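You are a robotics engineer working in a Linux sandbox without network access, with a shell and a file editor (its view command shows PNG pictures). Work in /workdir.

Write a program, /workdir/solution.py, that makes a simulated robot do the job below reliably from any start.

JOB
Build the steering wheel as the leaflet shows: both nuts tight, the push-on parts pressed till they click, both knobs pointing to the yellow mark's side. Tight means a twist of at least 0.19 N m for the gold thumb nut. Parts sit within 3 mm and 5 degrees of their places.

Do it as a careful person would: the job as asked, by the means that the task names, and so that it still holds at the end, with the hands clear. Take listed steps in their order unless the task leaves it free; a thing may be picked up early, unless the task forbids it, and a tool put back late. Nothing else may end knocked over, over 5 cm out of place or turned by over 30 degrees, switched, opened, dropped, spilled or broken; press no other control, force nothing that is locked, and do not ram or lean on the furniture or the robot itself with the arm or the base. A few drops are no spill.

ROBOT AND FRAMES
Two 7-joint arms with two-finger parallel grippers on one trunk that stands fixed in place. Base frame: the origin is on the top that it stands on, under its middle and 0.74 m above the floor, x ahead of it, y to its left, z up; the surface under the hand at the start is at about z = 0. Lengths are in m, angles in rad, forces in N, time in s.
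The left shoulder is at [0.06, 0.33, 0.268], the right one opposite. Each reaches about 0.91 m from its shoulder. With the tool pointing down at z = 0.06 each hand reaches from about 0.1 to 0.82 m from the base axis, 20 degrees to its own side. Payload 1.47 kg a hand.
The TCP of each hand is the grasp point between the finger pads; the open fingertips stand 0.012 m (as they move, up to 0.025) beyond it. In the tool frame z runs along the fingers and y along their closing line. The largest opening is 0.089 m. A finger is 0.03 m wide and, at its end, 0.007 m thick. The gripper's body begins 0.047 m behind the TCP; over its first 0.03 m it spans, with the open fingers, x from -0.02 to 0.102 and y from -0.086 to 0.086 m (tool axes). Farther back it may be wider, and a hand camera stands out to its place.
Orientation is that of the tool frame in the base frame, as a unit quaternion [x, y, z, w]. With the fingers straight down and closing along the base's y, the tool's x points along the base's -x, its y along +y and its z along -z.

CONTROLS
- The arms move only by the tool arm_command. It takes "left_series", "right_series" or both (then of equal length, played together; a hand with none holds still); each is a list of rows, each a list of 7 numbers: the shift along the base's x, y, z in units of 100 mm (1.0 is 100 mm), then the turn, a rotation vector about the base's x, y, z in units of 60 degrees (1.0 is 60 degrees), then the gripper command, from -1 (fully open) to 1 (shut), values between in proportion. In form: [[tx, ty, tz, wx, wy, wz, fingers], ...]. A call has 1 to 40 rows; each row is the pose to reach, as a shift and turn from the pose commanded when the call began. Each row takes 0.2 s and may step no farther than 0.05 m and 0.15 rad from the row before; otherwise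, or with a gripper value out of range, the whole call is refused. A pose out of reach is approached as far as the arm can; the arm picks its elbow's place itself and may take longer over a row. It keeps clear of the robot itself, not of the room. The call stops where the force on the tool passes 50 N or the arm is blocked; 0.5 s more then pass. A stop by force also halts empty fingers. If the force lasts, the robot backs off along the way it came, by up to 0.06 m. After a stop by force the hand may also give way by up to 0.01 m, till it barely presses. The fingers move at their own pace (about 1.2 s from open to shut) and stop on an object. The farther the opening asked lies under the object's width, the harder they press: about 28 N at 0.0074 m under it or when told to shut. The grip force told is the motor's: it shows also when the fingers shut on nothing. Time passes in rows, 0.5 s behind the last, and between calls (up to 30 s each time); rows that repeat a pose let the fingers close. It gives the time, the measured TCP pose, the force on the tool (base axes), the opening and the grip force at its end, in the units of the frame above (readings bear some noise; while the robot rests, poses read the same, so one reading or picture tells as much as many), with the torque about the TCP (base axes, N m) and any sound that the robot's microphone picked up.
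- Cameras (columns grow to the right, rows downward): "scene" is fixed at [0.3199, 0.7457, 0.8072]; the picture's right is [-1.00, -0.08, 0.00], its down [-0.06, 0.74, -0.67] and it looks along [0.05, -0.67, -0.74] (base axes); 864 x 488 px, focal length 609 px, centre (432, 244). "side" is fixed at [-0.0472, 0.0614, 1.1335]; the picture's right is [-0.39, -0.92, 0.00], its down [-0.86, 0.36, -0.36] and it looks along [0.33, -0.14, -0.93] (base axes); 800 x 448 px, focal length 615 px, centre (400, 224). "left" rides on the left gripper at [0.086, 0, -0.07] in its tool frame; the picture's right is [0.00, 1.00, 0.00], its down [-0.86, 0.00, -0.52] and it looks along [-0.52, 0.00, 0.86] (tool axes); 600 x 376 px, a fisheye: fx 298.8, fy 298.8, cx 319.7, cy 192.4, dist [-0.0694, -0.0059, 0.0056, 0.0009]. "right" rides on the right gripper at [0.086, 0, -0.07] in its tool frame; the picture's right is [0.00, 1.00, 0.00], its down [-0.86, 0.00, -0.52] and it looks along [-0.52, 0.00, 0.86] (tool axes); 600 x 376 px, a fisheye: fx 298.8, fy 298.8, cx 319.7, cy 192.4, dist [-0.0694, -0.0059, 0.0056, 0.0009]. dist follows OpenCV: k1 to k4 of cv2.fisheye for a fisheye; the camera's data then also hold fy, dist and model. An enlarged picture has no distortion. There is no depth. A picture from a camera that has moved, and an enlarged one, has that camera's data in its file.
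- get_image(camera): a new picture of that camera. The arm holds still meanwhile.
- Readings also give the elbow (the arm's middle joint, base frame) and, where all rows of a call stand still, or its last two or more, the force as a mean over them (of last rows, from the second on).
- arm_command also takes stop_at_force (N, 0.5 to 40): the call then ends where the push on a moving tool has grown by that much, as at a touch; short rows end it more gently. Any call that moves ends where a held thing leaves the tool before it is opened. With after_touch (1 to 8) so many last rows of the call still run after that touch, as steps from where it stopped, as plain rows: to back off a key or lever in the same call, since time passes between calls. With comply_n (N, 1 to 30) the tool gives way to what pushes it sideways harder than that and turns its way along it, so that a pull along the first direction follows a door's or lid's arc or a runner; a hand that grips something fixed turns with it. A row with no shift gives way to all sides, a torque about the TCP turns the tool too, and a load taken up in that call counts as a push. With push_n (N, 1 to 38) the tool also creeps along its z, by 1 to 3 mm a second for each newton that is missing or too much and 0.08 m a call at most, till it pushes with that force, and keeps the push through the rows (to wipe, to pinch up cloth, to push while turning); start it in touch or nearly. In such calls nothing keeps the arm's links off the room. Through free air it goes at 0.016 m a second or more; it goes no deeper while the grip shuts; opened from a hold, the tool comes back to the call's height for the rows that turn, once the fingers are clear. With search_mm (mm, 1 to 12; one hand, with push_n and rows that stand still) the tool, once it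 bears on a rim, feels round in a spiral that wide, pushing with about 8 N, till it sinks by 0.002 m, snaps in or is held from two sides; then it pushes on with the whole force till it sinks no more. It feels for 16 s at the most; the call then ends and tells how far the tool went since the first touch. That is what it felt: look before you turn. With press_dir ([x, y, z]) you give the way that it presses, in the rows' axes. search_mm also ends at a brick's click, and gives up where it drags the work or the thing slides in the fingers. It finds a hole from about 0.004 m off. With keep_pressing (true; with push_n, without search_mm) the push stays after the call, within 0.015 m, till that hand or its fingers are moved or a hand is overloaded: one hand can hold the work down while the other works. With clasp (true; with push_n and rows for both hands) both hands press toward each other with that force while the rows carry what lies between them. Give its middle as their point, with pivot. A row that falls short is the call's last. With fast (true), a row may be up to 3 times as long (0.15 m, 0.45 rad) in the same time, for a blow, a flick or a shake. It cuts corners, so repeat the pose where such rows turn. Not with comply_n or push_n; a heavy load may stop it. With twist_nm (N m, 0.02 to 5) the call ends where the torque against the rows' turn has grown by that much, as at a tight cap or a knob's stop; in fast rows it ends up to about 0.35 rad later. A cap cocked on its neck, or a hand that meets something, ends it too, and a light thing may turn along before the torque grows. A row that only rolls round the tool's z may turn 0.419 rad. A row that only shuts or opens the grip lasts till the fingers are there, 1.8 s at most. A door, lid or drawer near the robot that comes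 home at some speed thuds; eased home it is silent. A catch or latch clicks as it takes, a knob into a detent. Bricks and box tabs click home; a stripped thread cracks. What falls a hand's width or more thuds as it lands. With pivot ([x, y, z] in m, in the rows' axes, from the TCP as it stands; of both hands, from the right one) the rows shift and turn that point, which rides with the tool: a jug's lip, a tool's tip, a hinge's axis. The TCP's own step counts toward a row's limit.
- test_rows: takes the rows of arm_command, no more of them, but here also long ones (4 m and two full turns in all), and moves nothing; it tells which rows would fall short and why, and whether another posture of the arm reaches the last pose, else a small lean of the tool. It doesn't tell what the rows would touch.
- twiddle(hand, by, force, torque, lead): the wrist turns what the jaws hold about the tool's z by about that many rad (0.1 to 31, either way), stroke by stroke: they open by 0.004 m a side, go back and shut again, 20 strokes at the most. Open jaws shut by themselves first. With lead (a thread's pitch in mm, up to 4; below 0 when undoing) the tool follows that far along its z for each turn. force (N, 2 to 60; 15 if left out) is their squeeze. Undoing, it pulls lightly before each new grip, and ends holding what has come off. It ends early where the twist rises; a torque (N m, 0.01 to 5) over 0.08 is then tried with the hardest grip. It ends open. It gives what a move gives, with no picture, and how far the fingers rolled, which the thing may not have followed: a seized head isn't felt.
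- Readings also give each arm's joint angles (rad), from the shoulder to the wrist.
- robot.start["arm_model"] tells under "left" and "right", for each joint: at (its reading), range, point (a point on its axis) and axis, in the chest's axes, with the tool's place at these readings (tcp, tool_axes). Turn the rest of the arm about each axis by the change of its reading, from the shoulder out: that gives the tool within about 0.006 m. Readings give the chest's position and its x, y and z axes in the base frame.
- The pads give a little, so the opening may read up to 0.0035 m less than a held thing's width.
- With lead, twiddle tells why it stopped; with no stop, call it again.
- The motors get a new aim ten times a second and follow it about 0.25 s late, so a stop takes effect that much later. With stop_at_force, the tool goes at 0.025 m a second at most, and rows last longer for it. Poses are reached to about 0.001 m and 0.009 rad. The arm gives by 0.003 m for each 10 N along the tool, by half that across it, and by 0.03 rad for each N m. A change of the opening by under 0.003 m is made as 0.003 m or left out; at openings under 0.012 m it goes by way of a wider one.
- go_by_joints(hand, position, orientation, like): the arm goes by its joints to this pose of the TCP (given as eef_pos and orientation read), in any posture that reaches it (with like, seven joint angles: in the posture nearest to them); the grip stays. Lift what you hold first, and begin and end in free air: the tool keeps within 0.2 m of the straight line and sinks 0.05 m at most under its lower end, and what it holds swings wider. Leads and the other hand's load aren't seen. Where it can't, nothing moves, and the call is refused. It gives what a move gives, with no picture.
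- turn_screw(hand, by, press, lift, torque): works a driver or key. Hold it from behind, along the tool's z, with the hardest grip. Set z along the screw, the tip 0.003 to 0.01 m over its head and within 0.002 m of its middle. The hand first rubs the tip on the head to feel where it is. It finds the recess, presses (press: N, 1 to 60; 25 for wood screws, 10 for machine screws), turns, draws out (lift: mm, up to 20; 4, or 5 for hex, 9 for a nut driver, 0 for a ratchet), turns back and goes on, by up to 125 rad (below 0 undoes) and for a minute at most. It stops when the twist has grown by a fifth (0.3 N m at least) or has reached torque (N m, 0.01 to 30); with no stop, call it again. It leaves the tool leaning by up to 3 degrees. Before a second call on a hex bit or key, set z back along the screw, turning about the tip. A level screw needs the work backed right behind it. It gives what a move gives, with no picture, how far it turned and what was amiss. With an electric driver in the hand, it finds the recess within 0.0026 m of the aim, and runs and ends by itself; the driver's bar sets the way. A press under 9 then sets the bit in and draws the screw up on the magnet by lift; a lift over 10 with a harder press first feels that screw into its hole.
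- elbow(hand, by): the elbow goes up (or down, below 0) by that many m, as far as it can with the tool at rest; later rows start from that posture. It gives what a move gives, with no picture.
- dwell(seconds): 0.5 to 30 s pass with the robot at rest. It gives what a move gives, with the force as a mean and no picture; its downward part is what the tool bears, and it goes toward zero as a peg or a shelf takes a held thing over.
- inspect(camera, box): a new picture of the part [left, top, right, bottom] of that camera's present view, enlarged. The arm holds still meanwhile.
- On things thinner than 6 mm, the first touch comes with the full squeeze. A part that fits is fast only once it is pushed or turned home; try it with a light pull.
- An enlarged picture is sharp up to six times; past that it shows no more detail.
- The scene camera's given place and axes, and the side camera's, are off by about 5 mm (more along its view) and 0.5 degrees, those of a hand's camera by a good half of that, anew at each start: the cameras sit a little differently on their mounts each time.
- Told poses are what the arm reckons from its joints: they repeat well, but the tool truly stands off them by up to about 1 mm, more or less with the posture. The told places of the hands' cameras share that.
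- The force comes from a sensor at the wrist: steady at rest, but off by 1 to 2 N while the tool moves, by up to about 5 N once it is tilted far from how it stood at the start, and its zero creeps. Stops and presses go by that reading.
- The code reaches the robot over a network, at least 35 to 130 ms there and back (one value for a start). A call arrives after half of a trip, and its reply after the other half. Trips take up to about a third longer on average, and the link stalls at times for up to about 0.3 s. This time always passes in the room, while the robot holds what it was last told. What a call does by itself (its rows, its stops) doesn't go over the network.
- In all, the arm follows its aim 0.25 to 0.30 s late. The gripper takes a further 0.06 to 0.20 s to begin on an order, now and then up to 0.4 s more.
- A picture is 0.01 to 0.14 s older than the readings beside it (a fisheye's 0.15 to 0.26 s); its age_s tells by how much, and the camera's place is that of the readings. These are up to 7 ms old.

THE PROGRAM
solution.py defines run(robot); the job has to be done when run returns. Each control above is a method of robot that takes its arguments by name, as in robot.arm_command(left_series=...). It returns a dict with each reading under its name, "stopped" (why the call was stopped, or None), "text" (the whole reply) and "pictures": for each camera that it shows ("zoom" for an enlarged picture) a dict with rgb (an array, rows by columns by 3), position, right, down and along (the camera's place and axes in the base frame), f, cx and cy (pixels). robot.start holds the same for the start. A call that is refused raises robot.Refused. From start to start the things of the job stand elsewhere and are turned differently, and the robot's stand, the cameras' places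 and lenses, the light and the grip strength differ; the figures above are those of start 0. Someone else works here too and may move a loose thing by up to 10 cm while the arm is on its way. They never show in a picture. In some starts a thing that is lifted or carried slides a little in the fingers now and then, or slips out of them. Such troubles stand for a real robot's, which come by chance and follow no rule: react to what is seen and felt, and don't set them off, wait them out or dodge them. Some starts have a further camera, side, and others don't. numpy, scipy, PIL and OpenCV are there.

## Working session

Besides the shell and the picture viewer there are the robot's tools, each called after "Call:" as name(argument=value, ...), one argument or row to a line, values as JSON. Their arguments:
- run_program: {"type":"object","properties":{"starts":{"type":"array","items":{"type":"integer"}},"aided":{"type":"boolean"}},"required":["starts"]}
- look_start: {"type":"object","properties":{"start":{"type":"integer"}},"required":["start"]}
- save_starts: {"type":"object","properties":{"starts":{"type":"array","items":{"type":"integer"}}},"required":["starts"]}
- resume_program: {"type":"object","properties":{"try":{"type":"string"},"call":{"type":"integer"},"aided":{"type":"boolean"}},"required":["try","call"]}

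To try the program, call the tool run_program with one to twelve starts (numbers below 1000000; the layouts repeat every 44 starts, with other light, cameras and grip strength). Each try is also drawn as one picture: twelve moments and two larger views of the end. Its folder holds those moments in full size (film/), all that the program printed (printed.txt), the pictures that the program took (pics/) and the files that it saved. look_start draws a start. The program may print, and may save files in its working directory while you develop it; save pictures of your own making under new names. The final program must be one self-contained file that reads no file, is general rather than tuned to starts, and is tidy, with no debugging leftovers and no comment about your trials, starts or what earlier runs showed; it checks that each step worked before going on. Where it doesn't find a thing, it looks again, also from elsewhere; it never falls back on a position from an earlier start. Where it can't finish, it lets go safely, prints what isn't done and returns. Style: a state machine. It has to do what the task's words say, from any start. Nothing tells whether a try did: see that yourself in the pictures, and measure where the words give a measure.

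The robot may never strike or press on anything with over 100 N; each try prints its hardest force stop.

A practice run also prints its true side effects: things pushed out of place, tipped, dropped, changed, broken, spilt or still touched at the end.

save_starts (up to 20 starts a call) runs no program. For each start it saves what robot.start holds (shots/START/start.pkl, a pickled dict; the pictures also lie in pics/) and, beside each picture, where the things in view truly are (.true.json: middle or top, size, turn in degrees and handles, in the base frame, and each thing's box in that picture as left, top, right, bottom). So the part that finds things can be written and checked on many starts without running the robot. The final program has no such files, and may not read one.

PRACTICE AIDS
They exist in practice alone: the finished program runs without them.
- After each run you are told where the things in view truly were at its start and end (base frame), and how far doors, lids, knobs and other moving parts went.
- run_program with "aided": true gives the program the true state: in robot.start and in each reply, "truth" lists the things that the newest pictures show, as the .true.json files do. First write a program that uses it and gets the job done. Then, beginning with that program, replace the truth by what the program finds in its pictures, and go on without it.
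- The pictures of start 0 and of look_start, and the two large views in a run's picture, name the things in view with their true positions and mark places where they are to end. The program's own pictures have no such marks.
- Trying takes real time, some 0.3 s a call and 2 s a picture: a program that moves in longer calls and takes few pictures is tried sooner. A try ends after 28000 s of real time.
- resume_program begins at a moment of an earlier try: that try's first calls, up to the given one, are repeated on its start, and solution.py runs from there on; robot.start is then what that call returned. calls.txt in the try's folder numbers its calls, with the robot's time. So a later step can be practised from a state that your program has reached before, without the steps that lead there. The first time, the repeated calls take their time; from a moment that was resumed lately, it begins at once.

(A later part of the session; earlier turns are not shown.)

```bash
cd /workdir && cat src/55_world.py src/60_planner.py
```

```text
# ---------------------------------------------------------------- what is known of the room

@dataclass(eq=False)
class Part:
    kind: Kind
    body: Body = None           # None while it isn't known where it lies
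    seat: tuple = None          # set once it is fast on the wheel
    failed: list = field(default_factory=list)      # grasps that didn't work, as poses of the tool


@functools.lru_cache(maxsize=None)
def hand_balls(millimetres):
    """The gripper's skin at an opening, as balls in the tool frame: bare at the fingers, padded behind them."""
    skin = hand_model(millimetres * MM).skin
    return np.c_[skin, np.where(skin[:, 2] > -0.03, 0, 4 * MM)]


def placed(balls, pose):
    return np.c_[apply(pose, balls[:, :3]), balls[:, 3]]


class World:
    def __init__(self):
        self.parts = [Part(kind) for kind in KINDS for _ in kind.seats]
        self.stand = Body(STAND, np.eye(4))
        self.wheel = self.leaflet = self.walls = self.extent = None
        self.bare = np.zeros(FLOOR.shape[:2], bool)

    def seat_pose(self, kind, seat, turn=0.0):
        return self.wheel.pose @ make_pose(np.array([*seat, kind.foot]) * MM, rot(Z * turn))

    def at_seat(self, part, seat):
        """Whether a loose part stands at its seat already."""
        return part.body.raised and part.body.tilt < 10 * DEG and apart(part.body.pose, self.seat_pose(part.kind, seat)) < 5 * MM

    def place_wheel(self, pose):
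        """Sets the wheel flat on the table, in line with a pose of its own or of a plate on it."""
        self.wheel = Body(WHEEL, make_pose(pose[:3, 3] * (1, 1, 0), rot(Z * heading(pose[:3, 0]))))

    def table_frame(self):
        """The wheel's pose, turned so that its y points away from the robot."""
        return moved(self.wheel.pose, turn=Z * HALF * (self.wheel.pose[:3, 1] @ self.wheel.pose[:3, 3] < 0))

    def carrier(self, kind):
        """The body that bears the kind's seats, and those that stand on it."""
        base = FACE_KIND if kind.foot > FACE_KIND.foot else BOARD_KIND if BOARD_KIND.foot < kind.foot < FACE_KIND.foot else None
        bodies = self.assembly()
        carrier = next(body for body in bodies if body.model is (base.model if base else WHEEL))
        return carrier, [body for body in bodies if body is not carrier]

    def fixtures(self):
        return [body for body in (self.wheel, self.leaflet, self.stand) if body]

    def missing(self, kind):
        return [part for part in self.parts if part.kind is kind and not part.body and not part.seat]

    def assembly(self):
        mounted = [Body(part.kind.model, self.seat_pose(part.kind, part.seat)) for part in self.parts if part.seat]
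        return [self.wheel, *mounted] if self.wheel else []

    def bodies(self, without=None):
        """All that is known to stand on the table."""
        loose = [part.body for part in self.parts if part.body and part is not without]
        return [*self.assembly(), *loose, self.stand] + [self.leaflet] * bool(self.leaflet)

    def obstacles(self, without=None):
        return self.bodies(without) + [self.walls] * bool(self.walls)

    def add_table(self, bare):
        """Widens the known table top, which lies square to the wheel. Walls may stand behind it and near its ends."""
        self.bare |= bare
        if self.wheel:
            frame = self.table_frame()
            cells = apply(inverse(frame), np.c_[FLOOR[self.bare], np.zeros(self.bare.sum())])
            low, high = np.percentile(cells[:, :2], [0.1, 99.9], axis=0)
            self.extent = (inverse(frame), low, high)
            left, right, back = (low[0] - 0.13) / MM, (high[0] + 0.13) / MM, high[1] / MM
            self.walls = Body(Model(block(None, 0, back + 200, 3000, 400, 0, 2000),
                                    *[block(None, x, 0, 400, 3000, 0, 2000) for x in (left - 200, right + 200)]), frame)

    def on_table(self, points, margin=0.0):
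        frame, low, high = self.extent
        local = apply(frame, points)[..., :2]
        return ((local > low + margin) & (local < high - margin)).all(-1)


# ---------------------------------------------------------------- planning

HOVER = 0.09                # a hand looks at a part from this far above its grasp
LEAD_IN = 0.026             # the last stretch of its way down
PAD = 14.8 * MM             # half a finger's width
LEAST_ROOM = 1 * MM
BERTH = 0.06                # the arms keep this far from each other
EASY = 5                    # a part is moved elsewhere first if mounting it from where it lies costs more
IDLE_COST = 4               # of moving a tipped part without turning it


@dataclass
class Grasp:
    """How one arm takes a part, and where it lets go of it: on its seat, or on a free spot of the table."""
    arm: Arm
    grip: np.ndarray        # the tool in the part's frame
    width: float            # of the part between the fingers
    opening: float
    goal: np.ndarray        # the tool where it lets go
    turn: float             # the part's turn on its seat; None on the table
    cost: float


def grip_pose(pinch, closing, swing, slide, depth):
    """The tool in the part's frame, swung about its closing line, with the fingertips at depth past the pinch."""
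    axes = tool_axes(closing - np.pi / 2, swing)
    return make_pose(np.array(pinch.middle) * MM + axes @ (slide, 0, depth - fingertip(pinch.width * MM)), axes)


def closings(part):
    """The headings, in the part's frame, of the closing lines that can be used on it as it lies."""
    pinch, up = part.kind.pinch, part.body.pose[2, :3]
    if pinch.closing is None and abs(up[2]) > 0.95:
        return np.arange(0, FULL, 15 * DEG)
    first = heading(up) + np.pi / 2 if pinch.closing is None else pinch.closing
    return np.array([first, first + HALF])


def fit_pad(kind, closing, swing, floors):
    """Slides and depths for swung fingers, and how deep the pinch then lies inside the pads; the best cover first.
    A floor is a direction in the part's frame in which the table will lie, with the room to leave above it."""
    pinch, axes = kind.pinch, tool_axes(closing - np.pi / 2, swing)
    middle, level = np.array(pinch.middle) * MM, tool_axes(closing - np.pi / 2)
    slides, depths = np.arange(-12, 13, 3) * MM, np.full(9, 8 * MM)
    for down, room in floors:
        floor = middle[2] - (pinch.ledge + 2) * MM if pinch.ledge else ((kind.model.corners - middle) @ down).max() - room
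        across, sideways, along = down @ axes
        corner = slides * across + PAD * abs(across) + (pinch.width / 2 + 14) * MM * abs(sideways)
        depths = np.minimum(depths, (floor - corner) / along)
    grid = np.linspace(-MM, MM, 7)
    patch = np.array([(u * pinch.patch[0], 0, v * pinch.patch[1]) for u in grid for v in grid]) @ level.T @ axes
    inside = np.minimum(PAD - abs(patch[:, 0] - slides[:, None]), depths[:, None] - patch[:, 2])
    order = (1e-3 * abs(slides) - np.clip(inside, 0, 5 * MM).mean(1)).argsort()
    return np.c_[slides, depths, inside.max(1)][order]


def endings(kind, level, lies):
    """The tilts about the closing line at which a part that lies at this tilt may be let go, each with a cost.
    It need not be turned all the way to its next rest, for it falls onto that by itself."""
    if abs(lies) < 40 * DEG:
        return [(0, 0.0)]
    across, height = np.ptp(kind.model.corners @ level, axis=0)[::2]
    if abs(lies) < 135 * DEG:
        short = np.sign(lies) * 0.5 * np.arctan2(across, height)
        return [(0, 0.0), (0.3, short / 2), (0.7, short)]
    short = 0.5 * np.arctan2(height, across)
    return [(cost, side * (np.pi / 2 + share * short)) for side in (-1, 1)
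            for cost, share in ((0, 0), (0.3, 1), (0.9, 1.6))]


def leaning_grips(part):
    """The ways to take a part and lay it down upright, or nearer to that: the cost, the grip, the width between
    the fingers and the tool's last lean. Where it lies on other things, there are shallow grips too."""
    kind, down = part.kind, -part.body.pose[2, :3]
    rooms = np.array([2, 6, 10, 14] if part.body.raised and not kind.pinch.ledge else [2]) * MM
    for closing, room in itertools.product(closings(part), rooms):
        level = tool_axes(closing - np.pi / 2)
        lies = np.arctan2(down @ level[:, 0], down @ level[:, 2])
        for extra, ends in endings(kind, level, lies) if abs(down @ level[:, 1]) < 0.6 else ():
            floors = [(down, room), (tool_axes(closing - np.pi / 2, ends)[:, 2], -1 * MM)]
            turn = wrap(lies - ends)
            leans, choices = (np.arange(-35, 61, 5), 1) if abs(turn) > 40 * DEG else (np.arange(-30, 61, 15), None)
            for lean in leans[(leans + turn / DEG > -36) & (leans + turn / DEG < 61)] * DEG:
                for rank, (slide, depth, bite) in enumerate(fit_pad(kind, closing, lies + lean, floors)[:choices]):
                    cost = extra + 1.2 * (rank > 0) + np.interp(bite / MM, (2.5, 4.5, 7), (2.6, 0.75, 0)) + 30 * (room - rooms[0])
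                    if bite > 2.5 * MM:
                        grip = grip_pose(kind.pinch, closing, lies + lean, slide, depth)
                        yield cost + 0.5 * max(abs(lean), abs(lean + turn)), grip, kind.pinch.width * MM, lean + turn


def moving_grips(part):
    """The same for a part that is only moved. It is taken as a box that stands upright: across any side that fits
    between the fingers, and anywhere along it."""
    body, extra = part.body, IDLE_COST * (part.body.tilt > 40 * DEG)
    along = max(body.pose[:3, :3].T[::-1], key=lambda axis: round(norm(axis[:2]), 1))
    for yaw in heading(along) + np.array([0, HALF / 2]):
        frame = make_pose(body.footing, rot(Z * yaw))
        width, length, height = np.ptp(apply(inverse(frame) @ body.pose, body.model.corners), axis=0) / MM
        box = Model(block(None, 0, 0, width, length, 0, height))
        patch = (0, 0) if part.kind.pinch.closing is None else (min(length / 2 - 3, 12), height / 2 - 1)
        for offset in [0, *[side * run for run in np.arange(25, length / 2 - 5, 15) for side in (-1, 1)]] * int(width < 62):
            pinch = Pinch((0, offset, height / 2), width, patch, (), 0)
            for cost, grip, _, lean in leaning_grips(Part(replace(part.kind, model=box, pinch=pinch), Body(box, frame))):
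                yield extra + cost + 0.3 + 0.03 * abs(offset), inverse(body.pose) @ frame @ grip, width * MM, lean


def crowding(room):
    return 2 * (1 - np.clip(room / AMPLE, 0, 1)) ** 3


@dataclass
class Station:
    """A pose that a hand can come down to: its cost, the opening to come with and the joints above it."""
    cost: float
    opening: float
    joints: np.ndarray


class Planner:
    def __init__(self, world, arms):
        self.world, self.arms = world, arms

    def other(self, arm):
        return self.arms[1 - self.arms.index(arm)]

    @staticmethod
    def arm_body(arm, joints, margin=0.0):
        balls = (arm.chain.balls(joints, whole=True) + (0, 0, 0, margin)) / MM
        return Body(Model(*[block(None, x, y, 2 * r, 2 * r, z - r, z + r, r) for x, y, z, r in balls]), np.eye(4))

    def parking(self, arm):
        """Where an idle arm waits: raised, and swung outward as far as the room allows."""
        for swing, radius in itertools.product(np.sign(arm.chain.shoulder[1]) * np.arange(60, -16, -15) * DEG, (0.38, 0.25)):
            pose = at_height(make_pose(arm.chain.shoulder + rot(Z * swing) @ X * radius, tool_axes(swing + HALF)), 0.48)
            if self.world.walls and self.world.walls.distance(pose[:3, 3]) > 0.15:
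                break
        return pose

    def surroundings(self, part):
        """For each arm, all that it must keep clear of while it handles the part."""
        parked = {arm: self.arm_body(arm, arm.chain.solve(self.parking(arm)), BERTH) for arm in self.arms}
        return {arm: self.world.obstacles(part) + [parked[self.other(arm)]] for arm in self.arms}

    # Single poses

    def way_up(self, pose, height):
        """A pose on the way up from this one. That begins in the plane of the pads; beside the stand, along the fingers."""
        back = -pose[:3, 2] if self.world.stand.distance(pose[:3, 3]) < 0.04 else unit(Z - pose[:3, 1] * pose[2, 1])
        return moved(pose, back * min(height, LEAD_IN) + Z * max(height - LEAD_IN, 0))

    def station(self, arm, pose, openings, obstacles):
        low = arm.chain.solve(pose)
        if low is None:
            return None
        near, rated = [body for body in obstacles if body.distance(pose[:3, 3]) < 0.25], []
        shifts = {height: (self.way_up(pose, height) - pose)[:, 3] for height in (0, LEAD_IN, 0.06, HOVER)}
        for opening in openings:
            balls = placed(hand_balls(round(opening / MM)), pose)
            room = min(AMPLE, (balls[:, 2] - balls[:, 3])[balls[:, 3] > 0].min())
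            for height, body in itertools.product(shifts, near):
                if room >= LEAST_ROOM and (not height or body.model.span > 0.1):
                    room = min(room, body.clearance(balls[::3 if height else 1] + shifts[height]))
            if room >= LEAST_ROOM:
                rated.append((crowding(room) + 40 * (openings[0] - opening), opening))
            if room > 6 * MM:
                break
        high = arm.chain.solve(self.way_up(pose, HOVER), low) if rated else None
        if high is None or abs(high - low).max() > 1:
            return None
        limb = np.vstack([arm.chain.balls(low), arm.chain.balls(high)])
        room = min(body.clearance(limb) for body in obstacles if body.model.span > 0.1)
        strain = max(0, 0.4 - min(arm.chain.leeway(low), arm.chain.leeway(high)))
        strain += max(0, max(abs(low[6]), abs(high[6])) - 2.4)
        strain += 40 * max(0, 0.28 - norm(pose[:2, 3] - self.other(arm).chain.shoulder[:2]))
        return Station(min(rated)[0] + crowding(room) + 2 * strain, min(rated)[1], high) if room >= LEAST_ROOM else None

    def pickup(self, arm, part, grip, width, obstacles):
        pose = part.body.pose @ grip
        found = self.station(arm, pose, width + np.array([16, 10, 6]) * MM, obstacles)
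        if found:
            found.cost += 2.5 * sum(apart(pose, tried) < 0.03 and angle_between(pose, tried) < 25 * DEG
                                    for tried in part.failed)
        return found

    # Whole moves

    def mounting(self, part, seat, obstacles, arms):
        """The best way to take the part as it lies and set it on its seat with the tool upright, or None."""
        kind, pinch, best = part.kind, part.kind.pinch, None
        if part.body.tilt > 40 * DEG:
            return None
        slides = [0, -8 * MM, 8 * MM] if kind.fastening == 'press' else [0]
        styles = [(100 * abs(slide) + 0.5 * rank, slide, tip, arm)
                  for slide in slides for rank, tip in enumerate(pinch.tips) for arm in arms]
        styles = [(extra + sum(norm(point[:2] - arm.chain.shoulder[:2]) for point in (part.body.middle, self.world.wheel.middle)),
                   slide, tip, arm) for extra, slide, tip, arm in styles]
        for extra, slide, tip, arm in sorted(styles, key=lambda style: style[0]):
            if best and best.cost < extra + 0.6:
                break
            arrivals = {}
            for closing in closings(part):
                grip = grip_pose(pinch, closing, 0, slide, (pinch.middle[2] - tip) * MM)
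                start = self.pickup(arm, part, grip, pinch.width * MM, obstacles[arm])
                turns = np.arange(0, FULL, kind.period) if kind.period else np.arange(0, FULL, 30 * DEG) - closing
                for turn in turns if start else ():
                    key, goal = round((closing + turn) / DEG) % 360, self.world.seat_pose(kind, seat, turn) @ grip
                    if key not in arrivals:
                        arrivals[key] = self.station(arm, goal, [(pinch.width + 5) * MM], obstacles[arm])
                    end = arrivals[key]
                    cost = end and extra + start.cost + end.cost + 0.1 * abs(end.joints - start.joints).max()
                    if end and (not best or cost < best.cost):
                        best = Grasp(arm, grip, pinch.width * MM, start.opening, goal, turn, cost)
        return best

    def shifting(self, part, seat, obstacles, arms, grips, foresight):
        """A way to lay the part down elsewhere, by one of these grips, so that it can be taken better; or None.
        Foresight is the number of further moves that are checked."""
        starts = []
        for (cost, grip, width, lean), arm in itertools.product(sorted(grips, key=lambda option: option[0]), arms):
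            if len(starts) > 5 and cost > min(start[0] for start in starts):
                break
            start = self.pickup(arm, part, grip, width, obstacles[arm])
            if start:
                cost += start.cost + norm(part.body.middle[:2] - arm.chain.shoulder[:2])
                starts.append((cost, arm, grip, width, start.opening, lean))
        for cost, arm, grip, width, opening, lean in sorted(starts, key=lambda start: start[0])[:8]:
            for body in self.landings(arm, part, grip, width, lean, obstacles[arm]):
                laid = Part(part.kind, self.fallen(part.kind, body))
                if not foresight or self.workable(laid, seat, obstacles, arm, foresight - 1):
                    return Grasp(arm, grip, width, opening, body.pose @ grip, None, cost)
        return None

    def workable(self, part, seat, obstacles, arm, foresight):
        """Whether the arm could with ease mount the part as it lies or, if it is tipped, turn it."""
        if part.body.tilt < 40 * DEG:
            way = self.mounting(part, seat, obstacles, [arm])
        else:
            way = self.shifting(part, seat, obstacles, [arm], leaning_grips(part), foresight)
        return way and way.cost < (EASY if way.turn is not None else IDLE_COST)

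    @staticmethod
    def fallen(kind, body):
        """The part on the table in the rest that is nearest to how it is turned."""
        up = body.pose[2, :3]
        sides = [rot(rest)[2] for rest in kind.rests]
        if kind.pinch.closing is None and norm(up[:2]) > 0.1:
            sides.append(unit(up * (1, 1, 0)))
        side = body.pose[:3, :3] @ max(sides, key=lambda side: side @ up)
        tipping = np.cross(side, Z)
        tipping *= np.arccos(np.clip(side[2], -1, 1)) / (norm(tipping) + 1e-12)
        return body.at(kind.model.resting(rot(tipping) @ body.pose[:3, :3], body.middle * (1, 1, 0)))

    def putting_back(self, arm, part):
        """A way to lay the load on the table as it is held, or None."""
        grip, held = inverse(arm.load.pose), Part(part.kind, arm.held)
        body = next(self.landings(arm, held, grip, arm.gap, tool_angles(arm.pose)[1], self.surroundings(part)[arm]), None)
        return body and Grasp(arm, grip, arm.gap, arm.gap, body.pose @ grip, None, 0.0)

    def landings(self, arm, part, grip, width, lean, obstacles):
        """The part as it would stand on free spots of the table, held at this lean; the handiest first."""
        model, yaw = part.kind.model, tool_angles(part.body.pose @ grip)[0]
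        points = np.pad(FLOOR[::10, ::10].reshape(-1, 2), ((0, 0), (0, 1)))
        reach = norm(points[:, :2] - arm.chain.shoulder[:2])
        points = points[(reach > 0.27) & (reach < 0.56) & self.world.on_table(points, 0.07 + model.span)]
        room = np.min([body.distance(points + Z * 0.01) for body in obstacles], 0) - model.span
        costs = np.where(room > 0.02, norm(points - part.body.middle) + 6 * np.maximum(0.08 - room, 0), np.inf)
        for _ in range(6):
            if costs.min(initial=np.inf) == np.inf:
                return
            spot, choices = points[costs.argmin()], []
            costs[norm(points - spot) < 0.06] = np.inf
            for turn in np.arange(-HALF, HALF, 30 * DEG):
                body = Body(model, model.resting(tool_axes(yaw + turn, lean) @ grip[:3, :3].T, spot))
                found = self.station(arm, body.pose @ grip, [width + 12 * MM], obstacles)
                if found:
                    choices.append((found.cost + 0.15 * abs(turn), body))
            yield from (body for _, body in sorted(choices, key=lambda choice: choice[0])[:3])

    def best(self, part, seat):
        obstacles = self.surroundings(part)
        direct = self.mounting(part, seat, obstacles, self.arms)
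        if direct and (direct.cost < EASY or self.world.at_seat(part, seat)):
            return direct
        grips, foresight = [*leaning_grips(part), *moving_grips(part)], int(not part.body.raised)
        return (self.shifting(part, seat, obstacles, self.arms, grips, foresight) or direct
                or self.shifting(part, seat, obstacles, self.arms, grips, 0))

    # Ways through the air

    def in_transit(self, arm, part, berth):
        """The hand and its load as balls in the tool frame, and all that they must keep clear of."""
        balls, idle = hand_balls(round(arm.gap / MM))[::3], self.other(arm)
        if arm.load:
            skin = apply(arm.load.pose, arm.load.model.skin)
            balls = np.vstack([balls, np.pad(skin[::1 + len(skin) // 300], ((0, 0), (0, 1)))])
        return balls, self.world.obstacles(part) + [self.arm_body(idle, idle.joints, berth)]

    @staticmethod
    def is_free(arm, joints, margin, balls, obstacles, lift=0.0):
        tool = arm.chain.frames(joints)[0]
        hand, limb = placed(balls, tool) + (0, 0, lift, 0), arm.chain.balls(joints) + (0, 0, lift, 0)
        return hand[:, 2].min() > 0.01 + margin and all(
            body.clearance(hand) > margin and (body.model.span < 0.1 or body.clearance(limb) > 0)
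            for body in obstacles if body.model.span > 0.1 or norm(body.middle - tool[:3, 3]) < 0.3)

    @staticmethod
    def sweep(first, last):
        """The postures between two by which to check the way, each with the room to keep; that is less near the ends."""
        count = int(abs((last - first) * (2, 2, 1, 2, 1, 1, 1)).max() / 0.1) + 2
        return [(first + (last - first) * step / count, min(3 * step - 2, 3 * (count - step) - 2, 10) * MM)
                for step in range(1, count)]

    @staticmethod
    def drawn_in(arm, pose):
        """A pose on the way to or from this one, at an easy reach and with the tool upright."""
        outward = (pose[:3, 3] - arm.chain.shoulder) * (1, 1, 0)
        yaw = heading(outward) + HALF + np.clip(wrap(tool_angles(pose)[0] - heading(outward) - HALF), -2.4, 2.4)
        return at_height(make_pose(arm.chain.shoulder + 0.24 * unit(outward), tool_axes(yaw)), max(pose[2, 3], 0.16))

    def travel(self, arm, goal, part=None):
        """Takes the hand through the air to the goal, and tells whether there was a way."""
        if norm((arm.aim - goal)[:3, 3]) < 0.01 and angle_between(arm.aim, goal) < 10 * DEG:
            arm.move(goal)
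            return True
        for height, postures in itertools.islice(self.routes(arm, goal, part), 6):
            try:
                arm.move(at_height(arm.aim, max(arm.aim[2, 3], height)), CAREFUL)
                for joints in postures:
                    arm.swing(joints)
            except arm.robot.Refused:
                continue
            arm.move(goal, CAREFUL)
            return True
        return False

    def routes(self, arm, goal, part):
        """Ways from the arm's place to over the goal: a height to rise to, and the postures to swing through from there."""
        for berth, detours in itertools.product((BERTH, 0), ((), (0,), (1,), (0, 1))):
            balls, obstacles = self.in_transit(arm, part, berth)
            for height in (0.08, 0.14, 0.19, 0.26, 0.36):
                ends = [at_height(pose, max(pose[2, 3], height)) for pose in (arm.aim, goal)]
                joints = [arm.joints if height <= arm.aim[2, 3] else arm.chain.solve(ends[0], arm.joints)]
                joints += [arm.chain.solve(pose) for pose in [*[self.drawn_in(arm, ends[end]) for end in detours], ends[1]]]
                legs = list(zip(joints, joints[1:]))
                if all(posture is not None for posture in joints) and all(
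                        self.is_free(arm, *step, balls, obstacles) for leg in legs for step in self.sweep(*leg)):
                    yield height, [posture for leg in legs for posture in self.stages(arm, *leg)]

    def stages(self, arm, first, last):
        """The postures at which a swing has to stop, so that the tool keeps near to a straight line between them."""
        places = np.array([arm.chain.frames(joints)[0][:3, 3] for joints in np.linspace(first, last, 7)])
        stray = norm(places - np.linspace(places[0], places[-1], 7)).max()
        if stray < 0.12 and places[:, 2].min() > places[[0, -1], 2].min() - 0.03:
            return [last]
        return self.stages(arm, first, (first + last) / 2) + self.stages(arm, (first + last) / 2, last)

    def low_route(self, arm, goal, part):
        """Poses that carry a load to the goal no higher than is needed; None where it takes a swing of the joints."""
        balls, obstacles = self.in_transit(arm, part, BERTH / 2)
        ends = [arm.chain.solve(arm.aim, arm.joints), arm.chain.solve(goal)]
        if ends[0] is None or ends[1] is None:
            return None
        poses, heights = [arm.aim], [0]
        for joints, margin in self.sweep(*ends):
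            poses.append(arm.chain.frames(joints)[0])
            levels = np.arange(min(arm.aim[2, 3], goal[2, 3]), 0.2, 0.012)
            heights.append(next((z for z in levels if self.is_free(arm, joints, margin, balls, obstacles, z - poses[-1][2, 3])), None))
            if heights[-1] is None:
                return None
        poses, heights = poses + [goal], np.array(heights + [0])
        heights = np.max([heights, np.roll(heights, 1), np.roll(heights, -1)], 0)
        heights[[0, -1]] = np.maximum(heights[[0, -1]], (arm.aim[2, 3], goal[2, 3]))
        runs = np.cumsum([0] + [apart(*pair) + 0.03 * angle_between(*pair) for pair in zip(poses, poses[1:])])
        heights = (heights - 1.5 * abs(runs[:, None] - runs)).max(1)
        return [at_height(pose, height) for pose, height in zip(poses, heights)] + [goal]
```

```bash
cd /workdir && cat src/65_scout.py
```

```text
# ---------------------------------------------------------------- looking round

WHEEL_TINT = (-0.76, 0.19, 0.02)
ON_TABLE = doubts(20, 0.05, 0.05, 8)
SPOTS = np.pad(FLOOR[::10, ::10].reshape(-1, 2), ((0, 0), (0, 1)))


def shows_mark(view, wheel):
    """Whether the yellow mark is seen on the side where the wheel is believed to have it."""
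    points = apply(wheel.pose, np.array([(0, 68, 47), (-22, 68, 47), (22, 68, 47)]) * MM)
    pixels = view.project(points)
    colours = logs(sample(view.rgb, pixels[None])[0])
    return view.shows(pixels).all() and ((colours[0] - colours[1:]) @ LOOKS['yellow']).min() > 1.2


class Scout:
    """Finds the wheel, the leaflet and the loose parts with the hand cameras."""

    def __init__(self, world, planner):
        self.world, self.planner, self.leaflet_evidence = world, planner, 0.0
        self.start_over()

    def start_over(self):
        self.lost = None            # the kind of a part that has gone astray; it may lie anyhow, also on the wheel
        self.ghosts = []            # places on the wheel where it seemed to lie, but didn't
        self.used = set()           # poses that it has been looked for from

    def search(self, done, weights, most, arms=(), focus=None):
        """Looks until done tells so: from where these arms are, then from wherever most of the unseen weight shows.
        With a focus, the views are aimed at that point."""
        ready = [arm for arm in arms if arm.aim.tobytes() not in self.used]
        for _ in range(most):
            if done():
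                break
            try:
                arm = ready.pop(0) if ready else self.go_and_see(weights, focus)
                self.used.add(arm.aim.tobytes())
                weights *= np.where(self.in_sight(arm, arm.pose), 0.15, 1)
                self.examine(arm)
            except (Blocked, self.planner.arms[0].robot.Refused):
                continue
        return done()

    def seek(self, kind, done, arm, last_seen):
        """Searches for a lost part: round the place where it was last seen, over the table and on the wheel."""
        self.lost, weights, top = kind, np.ones(len(SPOTS)), apply(self.world.wheel.pose, Z * 0.06)
        rounds = [(5, None), (3, top), (12, None), (3, top)]
        if last_seen is not None:
            weights += 50 * np.exp(-(norm((SPOTS - last_seen)[:, :2]) / 0.15) ** 2)
            over_wheel = self.world.wheel.distance(last_seen) < 0.06 and last_seen[2] > 0.04
            rounds.insert(0, (3, top if over_wheel else last_seen * (1, 1, 0)))
        return any(self.search(done, weights, most, [arm], focus) for most, focus in rounds)

    def viewpoints(self, arm):
        """Poses to look from; they keep close to the shoulder until it is known what stands on the table."""
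        radii = (0.25, 0.4, 0.55) if self.world.leaflet else (0.25,)
        for radius, bearing, yaw in itertools.product(radii, np.arange(-120, 121, 30) * DEG, np.array([90, 180, 270]) * DEG):
            place = arm.chain.shoulder + rot(Z * bearing) @ X * radius
            if place[0] > 0 and (not self.world.walls or self.world.walls.distance(place) > 0.15):
                yield at_height(make_pose(place, tool_axes(bearing + yaw, 20 * DEG)), 0.36)

    def lookouts(self, arm, focus):
        """Poses from which the arm's camera looks down on the point, turned all ways."""
        for yaw in heading(self.world.table_frame()[:3, 1]) + np.arange(0, FULL, 60 * DEG):
            pose = make_pose(axes=tool_axes(yaw, 20 * DEG))
            lens = arm.lens.carried(pose)
            yield moved(pose, focus - lens.eye - 0.32 * (lens.axes[2] - 0.14 * lens.axes[1]))

    def in_sight(self, arm, pose):
        """Which spots of the table the arm's camera shows well from this pose."""
        lens, points = arm.lens.carried(pose), SPOTS + Z * 0.01
        seen = lens.shows(lens.project(points), 25) & (norm((points - lens.eye)[:, :2]) < 1.1 * lens.eye[2])
        seen[seen] = ~lens.hidden(points[seen], self.world.fixtures())
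        return seen

    def go_and_see(self, weights, focus):
        if self.world.extent:
            weights = weights * np.where(self.world.on_table(SPOTS), 1, 0.3 * self.world.on_table(SPOTS, -0.12))
        options = [(weights[self.in_sight(arm, pose)].sum() / (1 + apart(arm.pose, pose) + 0.1 * angle_between(arm.pose, pose)),
                    arm, pose) for arm in self.planner.arms
                   for pose in (self.viewpoints(arm) if focus is None else self.lookouts(arm, focus))
                   if pose.tobytes() not in self.used]
        for _, arm, pose in sorted(options, key=lambda option: -option[0])[:20]:
            self.used.add(pose.tobytes())
            if arm.chain.solve(pose) is not None and self.planner.travel(arm, pose):
                return arm
        raise Blocked

    def examine(self, arm):
        """Takes a wide picture, and enlarged ones of whatever in it may be a missing thing."""
        world, idle = self.world, self.planner.other(arm)
        view = arm.look()
        view.blockers += [world.stand, self.planner.arm_body(idle, idle.joints)]
        if not world.wheel:
            self.find_wheel(arm, Plan(view, 46 * MM))
        if world.wheel:
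            self.find_leaflet(view)
            plan = Plan(view, covered=world.fixtures())
            arm.table_hue = plan.table_hue
            world.add_table(plan.bare)
            self.find_parts(arm, plan)
            in_full_view = view.shows(view.project(world.wheel.middle), 90) and norm(view.eye - world.wheel.middle) < 0.5
            if self.lost and world.missing(self.lost) and in_full_view:
                self.find_on_wheel(arm, self.lost)

    def find_wheel(self, arm, plan):
        for _, place in plan.leads(WHEEL_TINT, 0.07, WHEEL.span, count=2):
            rough = settle(plan.view, Body(WHEEL, make_pose(place * (1, 1, 0))), 0.06, HALF, [], ON_TABLE)
            if rough.holds(0.5, 0.7):
                view = arm.zoom(rough.body.middle, WHEEL.span)
                match = fit(view, rough.body, ON_TABLE, 6 * MM)
                if match.holds(0.5, 0.7) and shows_mark(view, match.body):
                    return self.world.place_wheel(match.body.pose)

    def find_leaflet(self, view):
        """The leaflet leans behind the wheel; the view that shows most of it tells where."""
        guess = Body(LEAFLET, self.world.table_frame() @ make_pose(Y * 0.18, rot(X * LEAFLET_SLOPE)))
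        match = settle(view, guess, 0.16, 15 * DEG, [self.world.wheel], ON_TABLE)
        if match.holds(0.5, 0.4) and match.evidence > self.leaflet_evidence:
            self.world.leaflet, self.leaflet_evidence = match.body, match.evidence

    def find_parts(self, arm, plan):
        """Seeks the missing parts on the table, the large ones first."""
        world = self.world
        for kind in sorted(KINDS, key=lambda kind: -kind.model.span):
            known = [part.body for part in world.parts if part.body] + world.assembly()[1:]
            span, reach = kind.model.span, max(0.7 * kind.model.span, 0.018)
            known = [body for body in known if kind is not self.lost or body.model.span < 2 * span]
            for _, place in plan.leads(kind.tint, kind.blob * MM, span, known) if world.missing(kind) else ():
                if world.missing(kind) and world.on_table(place, 0.01):
                    view = arm.zoom(place, span + reach)
                    sought = (view, kind, place * (1, 1, 0), reach, world.bodies())
                    match = recognise(*sought) if kind is self.lost else right_way_round(view, kind, foremost(rests(*sought)))
                    self.take_note(view, kind, match)

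    def find_on_wheel(self, arm, kind):
        """Seeks a part that has fallen on the wheel, patch by patch."""
        world, reach = self.world, max(0.7 * kind.model.span, 0.025)
        view = arm.zoom(apply(world.wheel.pose, Z * 0.06), WHEEL.span + 0.02)
        across, along = (np.linspace(-half, half, int(1.4 * half / reach) + 2) for half in (0.13, 0.07))
        patches = [[match for match in rests(view, kind, place, reach, []) if hue_fits(view, kind, match.body)]
                   for place in apply(world.wheel.pose, list(itertools.product(across, along, [0.06])))]
        patches = sorted(filter(None, patches), key=lambda matches: -foremost(matches).evidence)[:8]
        matches = [askew(view, matches, world.bodies()) for matches in patches]
        for match in sorted(matches, key=lambda match: -match.evidence * (0.7 if leans(match.body) else 1)):
            self.take_note(view, kind, right_way_round(view, kind, match))

    def credible(self, view, kind, match, support, share):
        """Whether a match is sound and of the kind's colour. On the wheel, where much looks alike, it takes more."""
        body, known = match.body, self.world.assembly()
        if body.raised and (match.support < 0.65 or mistaken(view, body, known)):
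            return False
        return match.holds(support, share) and hue_fits(view, kind, body)

    def take_note(self, view, kind, match):
        """Notes a missing part, if the match is credible, lies clear of all that is known and fits no like part better."""
        world, body = self.world, match.body
        if not (world.missing(kind) and self.credible(view, kind, match, 0.6, 0.55)):
            return
        known = [other for other in world.bodies() if other is not world.leaflet]
        crown = body.middle + (body.middle - body.footing) / 2
        if min(other.distance(crown) for other in known) < 0 or (body.raised and view.hidden(crown[None], known)[0]):
            return
        if any(norm(body.middle - ghost) < 0.015 for ghost in self.ghosts):
            return
        rivals = [rival for rival in KINDS if rival is not kind and 0.7 < rival.model.span / kind.model.span < 1.4
                  and hue_fits(view, rival, body)]
        if all(foremost(rests(view, rival, body.footing, 5 * MM, world.bodies())).evidence < match.evidence for rival in rivals):
            world.missing(kind)[0].body = body
```

```bash
cd /workdir && cat src/70_job.py; cat x/quick.py
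```

```text
# ---------------------------------------------------------------- the job

MOST_TRIES = 30             # rounds of planning for one part
OVER_RIM = 12 * MM          # a part is lined up this far above its seat's rim
NUT_TORQUE = 0.25
NUT_RUN = 22                # a nut that is tight after fewer rad than this has jammed on its way


class State(enum.Enum):
    SURVEY, CHOOSE, FIND, PLAN, APPROACH, GRASP, SET_DOWN, CARRY, ALIGN, INSERT, FASTEN, CHECK, PRESS, TURN = range(14)
    DROPPED, BLOCKED, FINISH, DONE = range(14, 18)


class Job:
    """Each state is a method of the same name that returns the next state."""

    def __init__(self, robot):
        readings = dict(robot.start)
        self.robot, self.world = robot, World()
        self.arms = [Arm(robot, readings, side) for side in ('left', 'right')]
        self.planner = Planner(self.world, self.arms)
        self.scout = Scout(self.world, self.planner)
        self.arm, self.part, self.seat, self.way = self.arms[0], None, None, None
        self.visits = collections.Counter()         # of each state, for the present part
        self.last_seen, self.felt_home, self.skew, self.rolled = None, False, 0.0, 0.0

    def run(self):
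        state = State.SURVEY
        while state is not State.DONE:
            self.visits[state] += 1
            try:
                state = getattr(self, state.name.lower())()
            except Dropped:
                state = State.DROPPED
            except (Blocked, self.robot.Refused):
                state = State.BLOCKED

    @property
    def kind(self):
        return self.part.kind

    # Finding

    def survey(self):
        world = self.world
        for arm in self.arms:
            arm.calibrate()
        if not self.scout.search(lambda: world.wheel, np.ones(len(SPOTS)), 12, self.arms):
            return State.FINISH
        self.scout.start_over()
        self.scout.search(lambda: world.leaflet and not any(map(world.missing, KINDS)), np.ones(len(SPOTS)), 16, self.arms)
        return State.CHOOSE

    def choose(self):
        """Takes up the leaflet's next step, with the part that lies nearest to a free seat of its kind."""
        world = self.world
        kind = next((part.kind for part in world.parts if not part.seat), None)
        if kind is None:
            return State.FINISH
        parts = [part for part in world.parts if part.kind is kind]
        pairs = [(part, seat) for part in parts if not part.seat for seat in set(kind.seats) - {part.seat for part in parts}]
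        self.part, self.seat = min(pairs, key=lambda pair: apart(pair[0].body.pose, world.seat_pose(kind, pair[1]))
                                   if pair[0].body else np.inf)
        self.visits.clear()
        self.scout.start_over()
        self.last_seen, self.felt_home = None, False
        return State.PLAN if self.part.body else State.FIND

    def find(self):
        """Looks for the part, or for another of its kind that isn't known yet."""
        world, self.part.body = self.world, None
        spare = [part for part in world.missing(self.kind) if part is not self.part]
        if self.scout.seek(self.kind, lambda: len(world.missing(self.kind)) <= len(spare), self.arm, self.last_seen):
            self.part = self.part if self.part.body else spare[0]
            return State.PLAN
        if not self.scout.ghosts or self.visits[State.FIND] > MOST_TRIES / 2:
            return State.FINISH
        self.scout.start_over()
        return State.FIND

    def lose(self):
        """Gives up the belief in where the part lies."""
        body, self.part.body = self.part.body, None
        self.last_seen = body.middle
        self.scout.ghosts += [body.middle] * bool(body.raised)
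        return State.FIND

    def look_closely(self, reach):
        """Finds the part again within reach of where it is believed to lie, and tells whether it is there."""
        kind, believed = self.kind, self.part.body
        view = self.arm.zoom(believed.middle, kind.model.span + reach)
        match = recognise(view, kind, believed.footing, reach, self.world.bodies(self.part), believed)
        there = self.scout.credible(view, kind, match, 0.45, 0.3)
        self.part.body = turned_like(kind, match.body, believed) if there else believed
        return there

    # Picking

    def plan(self):
        if self.visits[State.PLAN] > MOST_TRIES:
            return State.FINISH
        self.way = self.planner.best(self.part, self.seat)
        if not self.way:
            return self.lose() if self.visits[State.FIND] < 8 else State.FINISH
        self.arm = self.way.arm
        return State.APPROACH

    def approach(self):
        """Comes down over the part in two stages, looking at it from each; if it lies otherwise than thought, plans anew."""
        arm, way, planner = self.arm, self.way, self.planner
        idle, planned = planner.other(arm), self.part.body.pose @ way.grip
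        if not (planner.travel(idle, planner.parking(idle)) and planner.travel(arm, planner.way_up(planned, HOVER))):
            raise Blocked
        for height, least_opening, reach in ((HOVER, 0.05, 0.02), (0.035, 0, 0.008)):
            arm.grip(max(way.opening, least_opening))
            arm.move(planner.way_up(self.part.body.pose @ way.grip, height), CAREFUL)
            if not self.look_closely(reach):
                return self.lose()
            pose = self.part.body.pose @ way.grip
            station = planner.pickup(arm, self.part, way.grip, way.width, self.world.obstacles(self.part))
            if not station or norm((pose - planned)[:3, 3]) > 0.015 or angle_between(pose, planned) > 12 * DEG:
                return State.PLAN
            way.opening = station.opening
        arm.grip(way.opening)
        return State.GRASP

    def grasp(self):
        """Comes down on the part and shuts the fingers. A nut that has caught on its stud already isn't lifted."""
        arm, way_up, pose = self.arm, self.planner.way_up, self.part.body.pose @ self.way.grip
        if not arm.reaches([way_up(pose, LEAD_IN), pose]):
            raise Blocked
        arm.move(way_up(pose, LEAD_IN), GENTLE)
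        if arm.touch(pose, 5, 4 * MM):
            arm.move(way_up(arm.aim, 1.5 * MM))
            if norm((arm.aim - pose)[:3, 3]) > 5 * MM:
                raise Blocked
        arm.grip(0)
        if abs(arm.gap - self.way.width) > 3.5 * MM:
            arm.grip(self.way.opening)
            raise Blocked
        on_stud = self.kind.fastening == 'screw' and self.world.at_seat(self.part, self.seat)
        arm.load, self.part.body = Body(self.kind.model, inverse(self.way.grip)), None
        if on_stud and arm.tug():
            return State.FASTEN
        self.visits[State.INSERT], self.rolled = 0, 0.0
        arm.move(way_up(arm.aim, LEAD_IN), GENTLE)
        return State.SET_DOWN if self.way.turn is None else State.CARRY

    def bring(self, goal):
        """Takes the load to the goal, low over the table where that can be done."""
        poses = self.planner.low_route(self.arm, goal, self.part)
        if poses and self.arm.reaches(poses[::-max(len(poses) // 8, 1)][::-1]):
            self.arm.follow(poses, CAREFUL)
        elif not self.planner.travel(self.arm, goal, self.part):
            raise Blocked

    def set_down(self):
        """Lays the part on a free spot of the table and looks how it has come to rest."""
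        arm = self.arm
        self.bring(moved(self.way.goal, Z * 0.02))
        arm.touch(moved(self.way.goal, Z * -0.004), 3, 3 * MM)
        self.part.body = self.planner.fallen(self.kind, arm.held)
        arm.release(12 * MM)
        arm.rise(HOVER)
        arm.grip(max(arm.opening, 0.05))
        return State.PLAN if self.look_closely(0.025) else self.lose()

    # Mounting

    @property
    def seated(self):
        return Body(self.kind.model, self.world.seat_pose(self.kind, self.seat, self.way.turn))

    def goal(self, height=0.0):
        """The tool's pose with the load this far above its seat."""
        return moved(self.seated.pose @ inverse(self.arm.load.pose), Z * height)

    def height_left(self):
        return self.arm.pose[2, 3] - self.goal()[2, 3]

    def over_rim(self):
        return self.goal((self.kind.rim - self.kind.foot) * MM + OVER_RIM)

    def carry(self):
        self.bring(self.over_rim())
        return State.ALIGN

    def look_at_seat(self, hider):
        """A picture of the seat, by which the wheel's place is set right. The hider is a body that covers some of it."""
        world = self.world
        view = self.arm.zoom(self.seated.pose[:3, 3], self.kind.model.span + 0.05)
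        carrier, inside = world.carrier(self.kind)
        match = pinpoint(view, carrier, [*inside, hider])
        if match.holds(0.45 if apart(match.body.pose, carrier.pose) < 6 * MM else 0.6, 0.08):
            world.place_wheel(match.body.pose)
            view.eye = view.eye - Z * (match.body.middle - carrier.middle)[2]
        return view

    def align(self):
        """Measures the part in the fingers and its seat in one picture, and moves until they are in line."""
        arm = self.arm
        for _ in range(4):
            view = self.look_at_seat(arm.held)
            match = in_fingers(view, arm.held, arm.pose[:3, :3])
            if match.holds(0.35, 0.15):
                held = pointing(view, match.body) if self.kind.pointer else match.body
                arm.load = held.at(inverse(arm.pose) @ held.pose)
            elif self.visits[State.BLOCKED] < 2:
                raise Blocked
            corners = apply(arm.load.pose, self.kind.model.corners)
            error = norm((apply(self.over_rim(), corners) - apply(arm.pose, corners))[:, :2]).max()
            arm.move(self.over_rim(), GENTLE)
            if error < 2.5 * MM:
                break
        return State.INSERT

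    def insert(self):
        """Lowers the part until it bears, and feels for the hole if it stands on the rim.
        A nut that gave no sign, or sank as low as beside its stud, counts only if its thread has caught."""
        arm, fastening = self.arm, self.kind.fastening
        arm.sounds.clear()
        arm.touch(self.goal(-6 * MM))
        if self.height_left() < {'lay': 2.5, 'press': 3.5, 'screw': -np.inf}[fastening] * MM:
            return State.FASTEN
        found = arm.push(6, search_mm=3)['stopped']
        if fastening == 'screw' and not (found and self.height_left() > 1.5 * MM):
            found = arm.tug()
        if found and fastening == 'lay':
            arm.touch(self.goal(-6 * MM))
        if found and self.height_left() < {'lay': 3, 'press': 7, 'screw': 7}[fastening] * MM:
            return State.FASTEN
        arm.withdraw(self.over_rim()[2, 3] - arm.pose[2, 3])
        if self.visits[State.INSERT] > 2:
            raise Blocked
        return State.ALIGN

    def fasten(self):
        """Screws a nut tight, and lets go. A push-on part is pressed only when it has been seen to stand right."""
        self.felt_home = self.screw() if self.kind.fastening == 'screw' else self.kind.fastening == 'lay'
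        self.let_go()
        return State.CHECK

    def let_go(self):
        self.arm.load = None
        self.arm.grip(max(self.arm.opening, self.way.width + 5 * MM))
        self.arm.withdraw(0.04)

    def screw(self):
        """Runs the nut down its stud and tells whether it got tight at the foot. One that has jammed is undone."""
        arm = self.arm
        for _ in range(4):
            reply = arm.twiddle(by=31, force=15, torque=NUT_TORQUE, lead=1.0)
            self.rolled += abs(reply['fingers rolled'])
            if 'rose to the torque' in reply['text']:
                if self.rolled >= NUT_RUN:
                    return True
                arm.twiddle(by=-self.rolled - 3, force=40, torque=2 * NUT_TORQUE, lead=-1.0)
                self.rolled = 0.0
                break
            if arm.gap < self.way.width or self.rolled > 2 * NUT_RUN:
                break
        return False

    def check(self):
        """Looks how the part sits. It is pressed or turned where that is missing, and taken again if it is off its seat."""
        kind, visits = self.kind, self.visits
        self.arm.grip(max(self.arm.opening, 0.05))
        view = self.look_at_seat(self.seated)
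        match = settle(view, self.seated, 5 * MM, 20 * DEG * (kind.period > 0), [], doubts(4, 3, 2, 6))
        body = pointing(view, match.body) if kind.pointer else match.body
        offset, self.last_seen = body.middle - self.seated.middle, body.middle
        self.skew = wrap(heading(body.pose[:3, 0]) - heading(self.seated.pose[:3, 0])) * kind.pointer
        slack, tilt = (3.5 * MM, 2.5 * DEG) if kind.fastening == 'lay' else (4.5 * MM, 7 * DEG)
        in_line = match.holds(0.45, 0.3) and norm(offset[:2]) < slack and body.tilt < tilt
        clicked = 'snap' in self.arm.sounds
        crooked = clicked and abs(self.skew) > 4 * DEG and visits[State.FASTEN] < 3
        if self.felt_home and not crooked and (in_line or kind.fastening != 'lay' or visits[State.CHECK] > 2):
            self.part.seat = self.seat
            return State.CHOOSE
        if in_line and not crooked and kind.fastening == 'press' and visits[State.PRESS] < visits[State.FASTEN]:
            return State.TURN if abs(self.skew) > 1.8 * DEG and not clicked and visits[State.TURN] < 5 else State.PRESS
        self.part.body, self.felt_home = body if match.holds() else None, False
        return State.PLAN if self.part.body else State.FIND

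    def press(self):
        """Presses the part with the tips of the shut fingers, ever harder until it clicks."""
        arm = self.arm
        top = self.seated.pose[:3, 3] + Z * (self.kind.model.high[2] + fingertip(0))
        top = make_pose(top, tool_axes(tool_angles(arm.aim)[0]))
        arm.grip(0)
        arm.move(moved(top, Z * 0.012), GENTLE)
        arm.touch(moved(top, Z * -0.004))
        for force in (20, 30, 38):
            if 'snap' not in arm.sounds:
                arm.push(force, slant=0.35)
        if 'snap' not in arm.sounds:
            arm.shove(-2.5 * MM, 3)
        self.felt_home = 'snap' in arm.sounds
        arm.withdraw(0.03)
        return State.CHECK

    def turn(self):
        """Takes a knob by its sides again and turns it by what its pointer is off; once it has clicked it is fast."""
        arm, pose = self.arm, self.seated.pose @ self.way.grip
        arm.grip(self.way.width + 6 * MM)
        arm.move(moved(pose, Z * 0.022), GENTLE)
        if not arm.touch(moved(pose, Z * 2 * MM), 5, 4 * MM):
            arm.grip(0)
            arm.follow([moved(arm.aim, turn=Z * -self.skew, pivot=self.seated.middle)], twist_nm=0.1)
        self.let_go()
        return State.CHECK

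    # Mishaps and the end

    def dropped(self):
        arm = self.arm
        self.last_seen, arm.load = arm.held.middle, None
        arm.grip(0.05)
        return State.FIND

    def blocked(self):
        """Draws back. A load is put down again, and a grasp that has failed isn't preferred next time."""
        arm = self.arm
        if self.visits[State.BLOCKED] > MOST_TRIES or not self.part:
            return State.FINISH
        rise = max(np.clip(arm.aim[2, 3] + 0.03, 0.11, 0.16) - arm.aim[2, 3], 0)
        arm.follow([self.planner.way_up(arm.aim, height) for height in (min(rise, LEAD_IN), rise)], CAREFUL, stop_at_force=20)
        if arm.load:
            self.way = self.planner.putting_back(arm, self.part)
            return State.SET_DOWN if self.way else State.FINISH
        if not self.part.body:
            return State.CHECK if self.felt_home else State.FIND
        self.part.failed += [self.part.body.pose @ self.way.grip] if self.way else []
        return State.PLAN

    def finish(self):
        for arm in self.arms:
            try:
                if arm.load:
                    arm.touch(at_height(arm.aim, 0), 3, 5 * MM)
                    arm.release()
                    arm.rise(0.05)
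                self.planner.travel(arm, self.planner.parking(arm))
            except (Dropped, Blocked, self.robot.Refused):
                arm.load = None
        undone = [part.kind.name for part in self.world.parts if not part.seat]
        print('Not mounted: ' + ', '.join(undone) if undone else 'The steering wheel is built.')
        return State.DONE


def run(robot):
    Job(robot).run()

MOST_TRIES = 9
```

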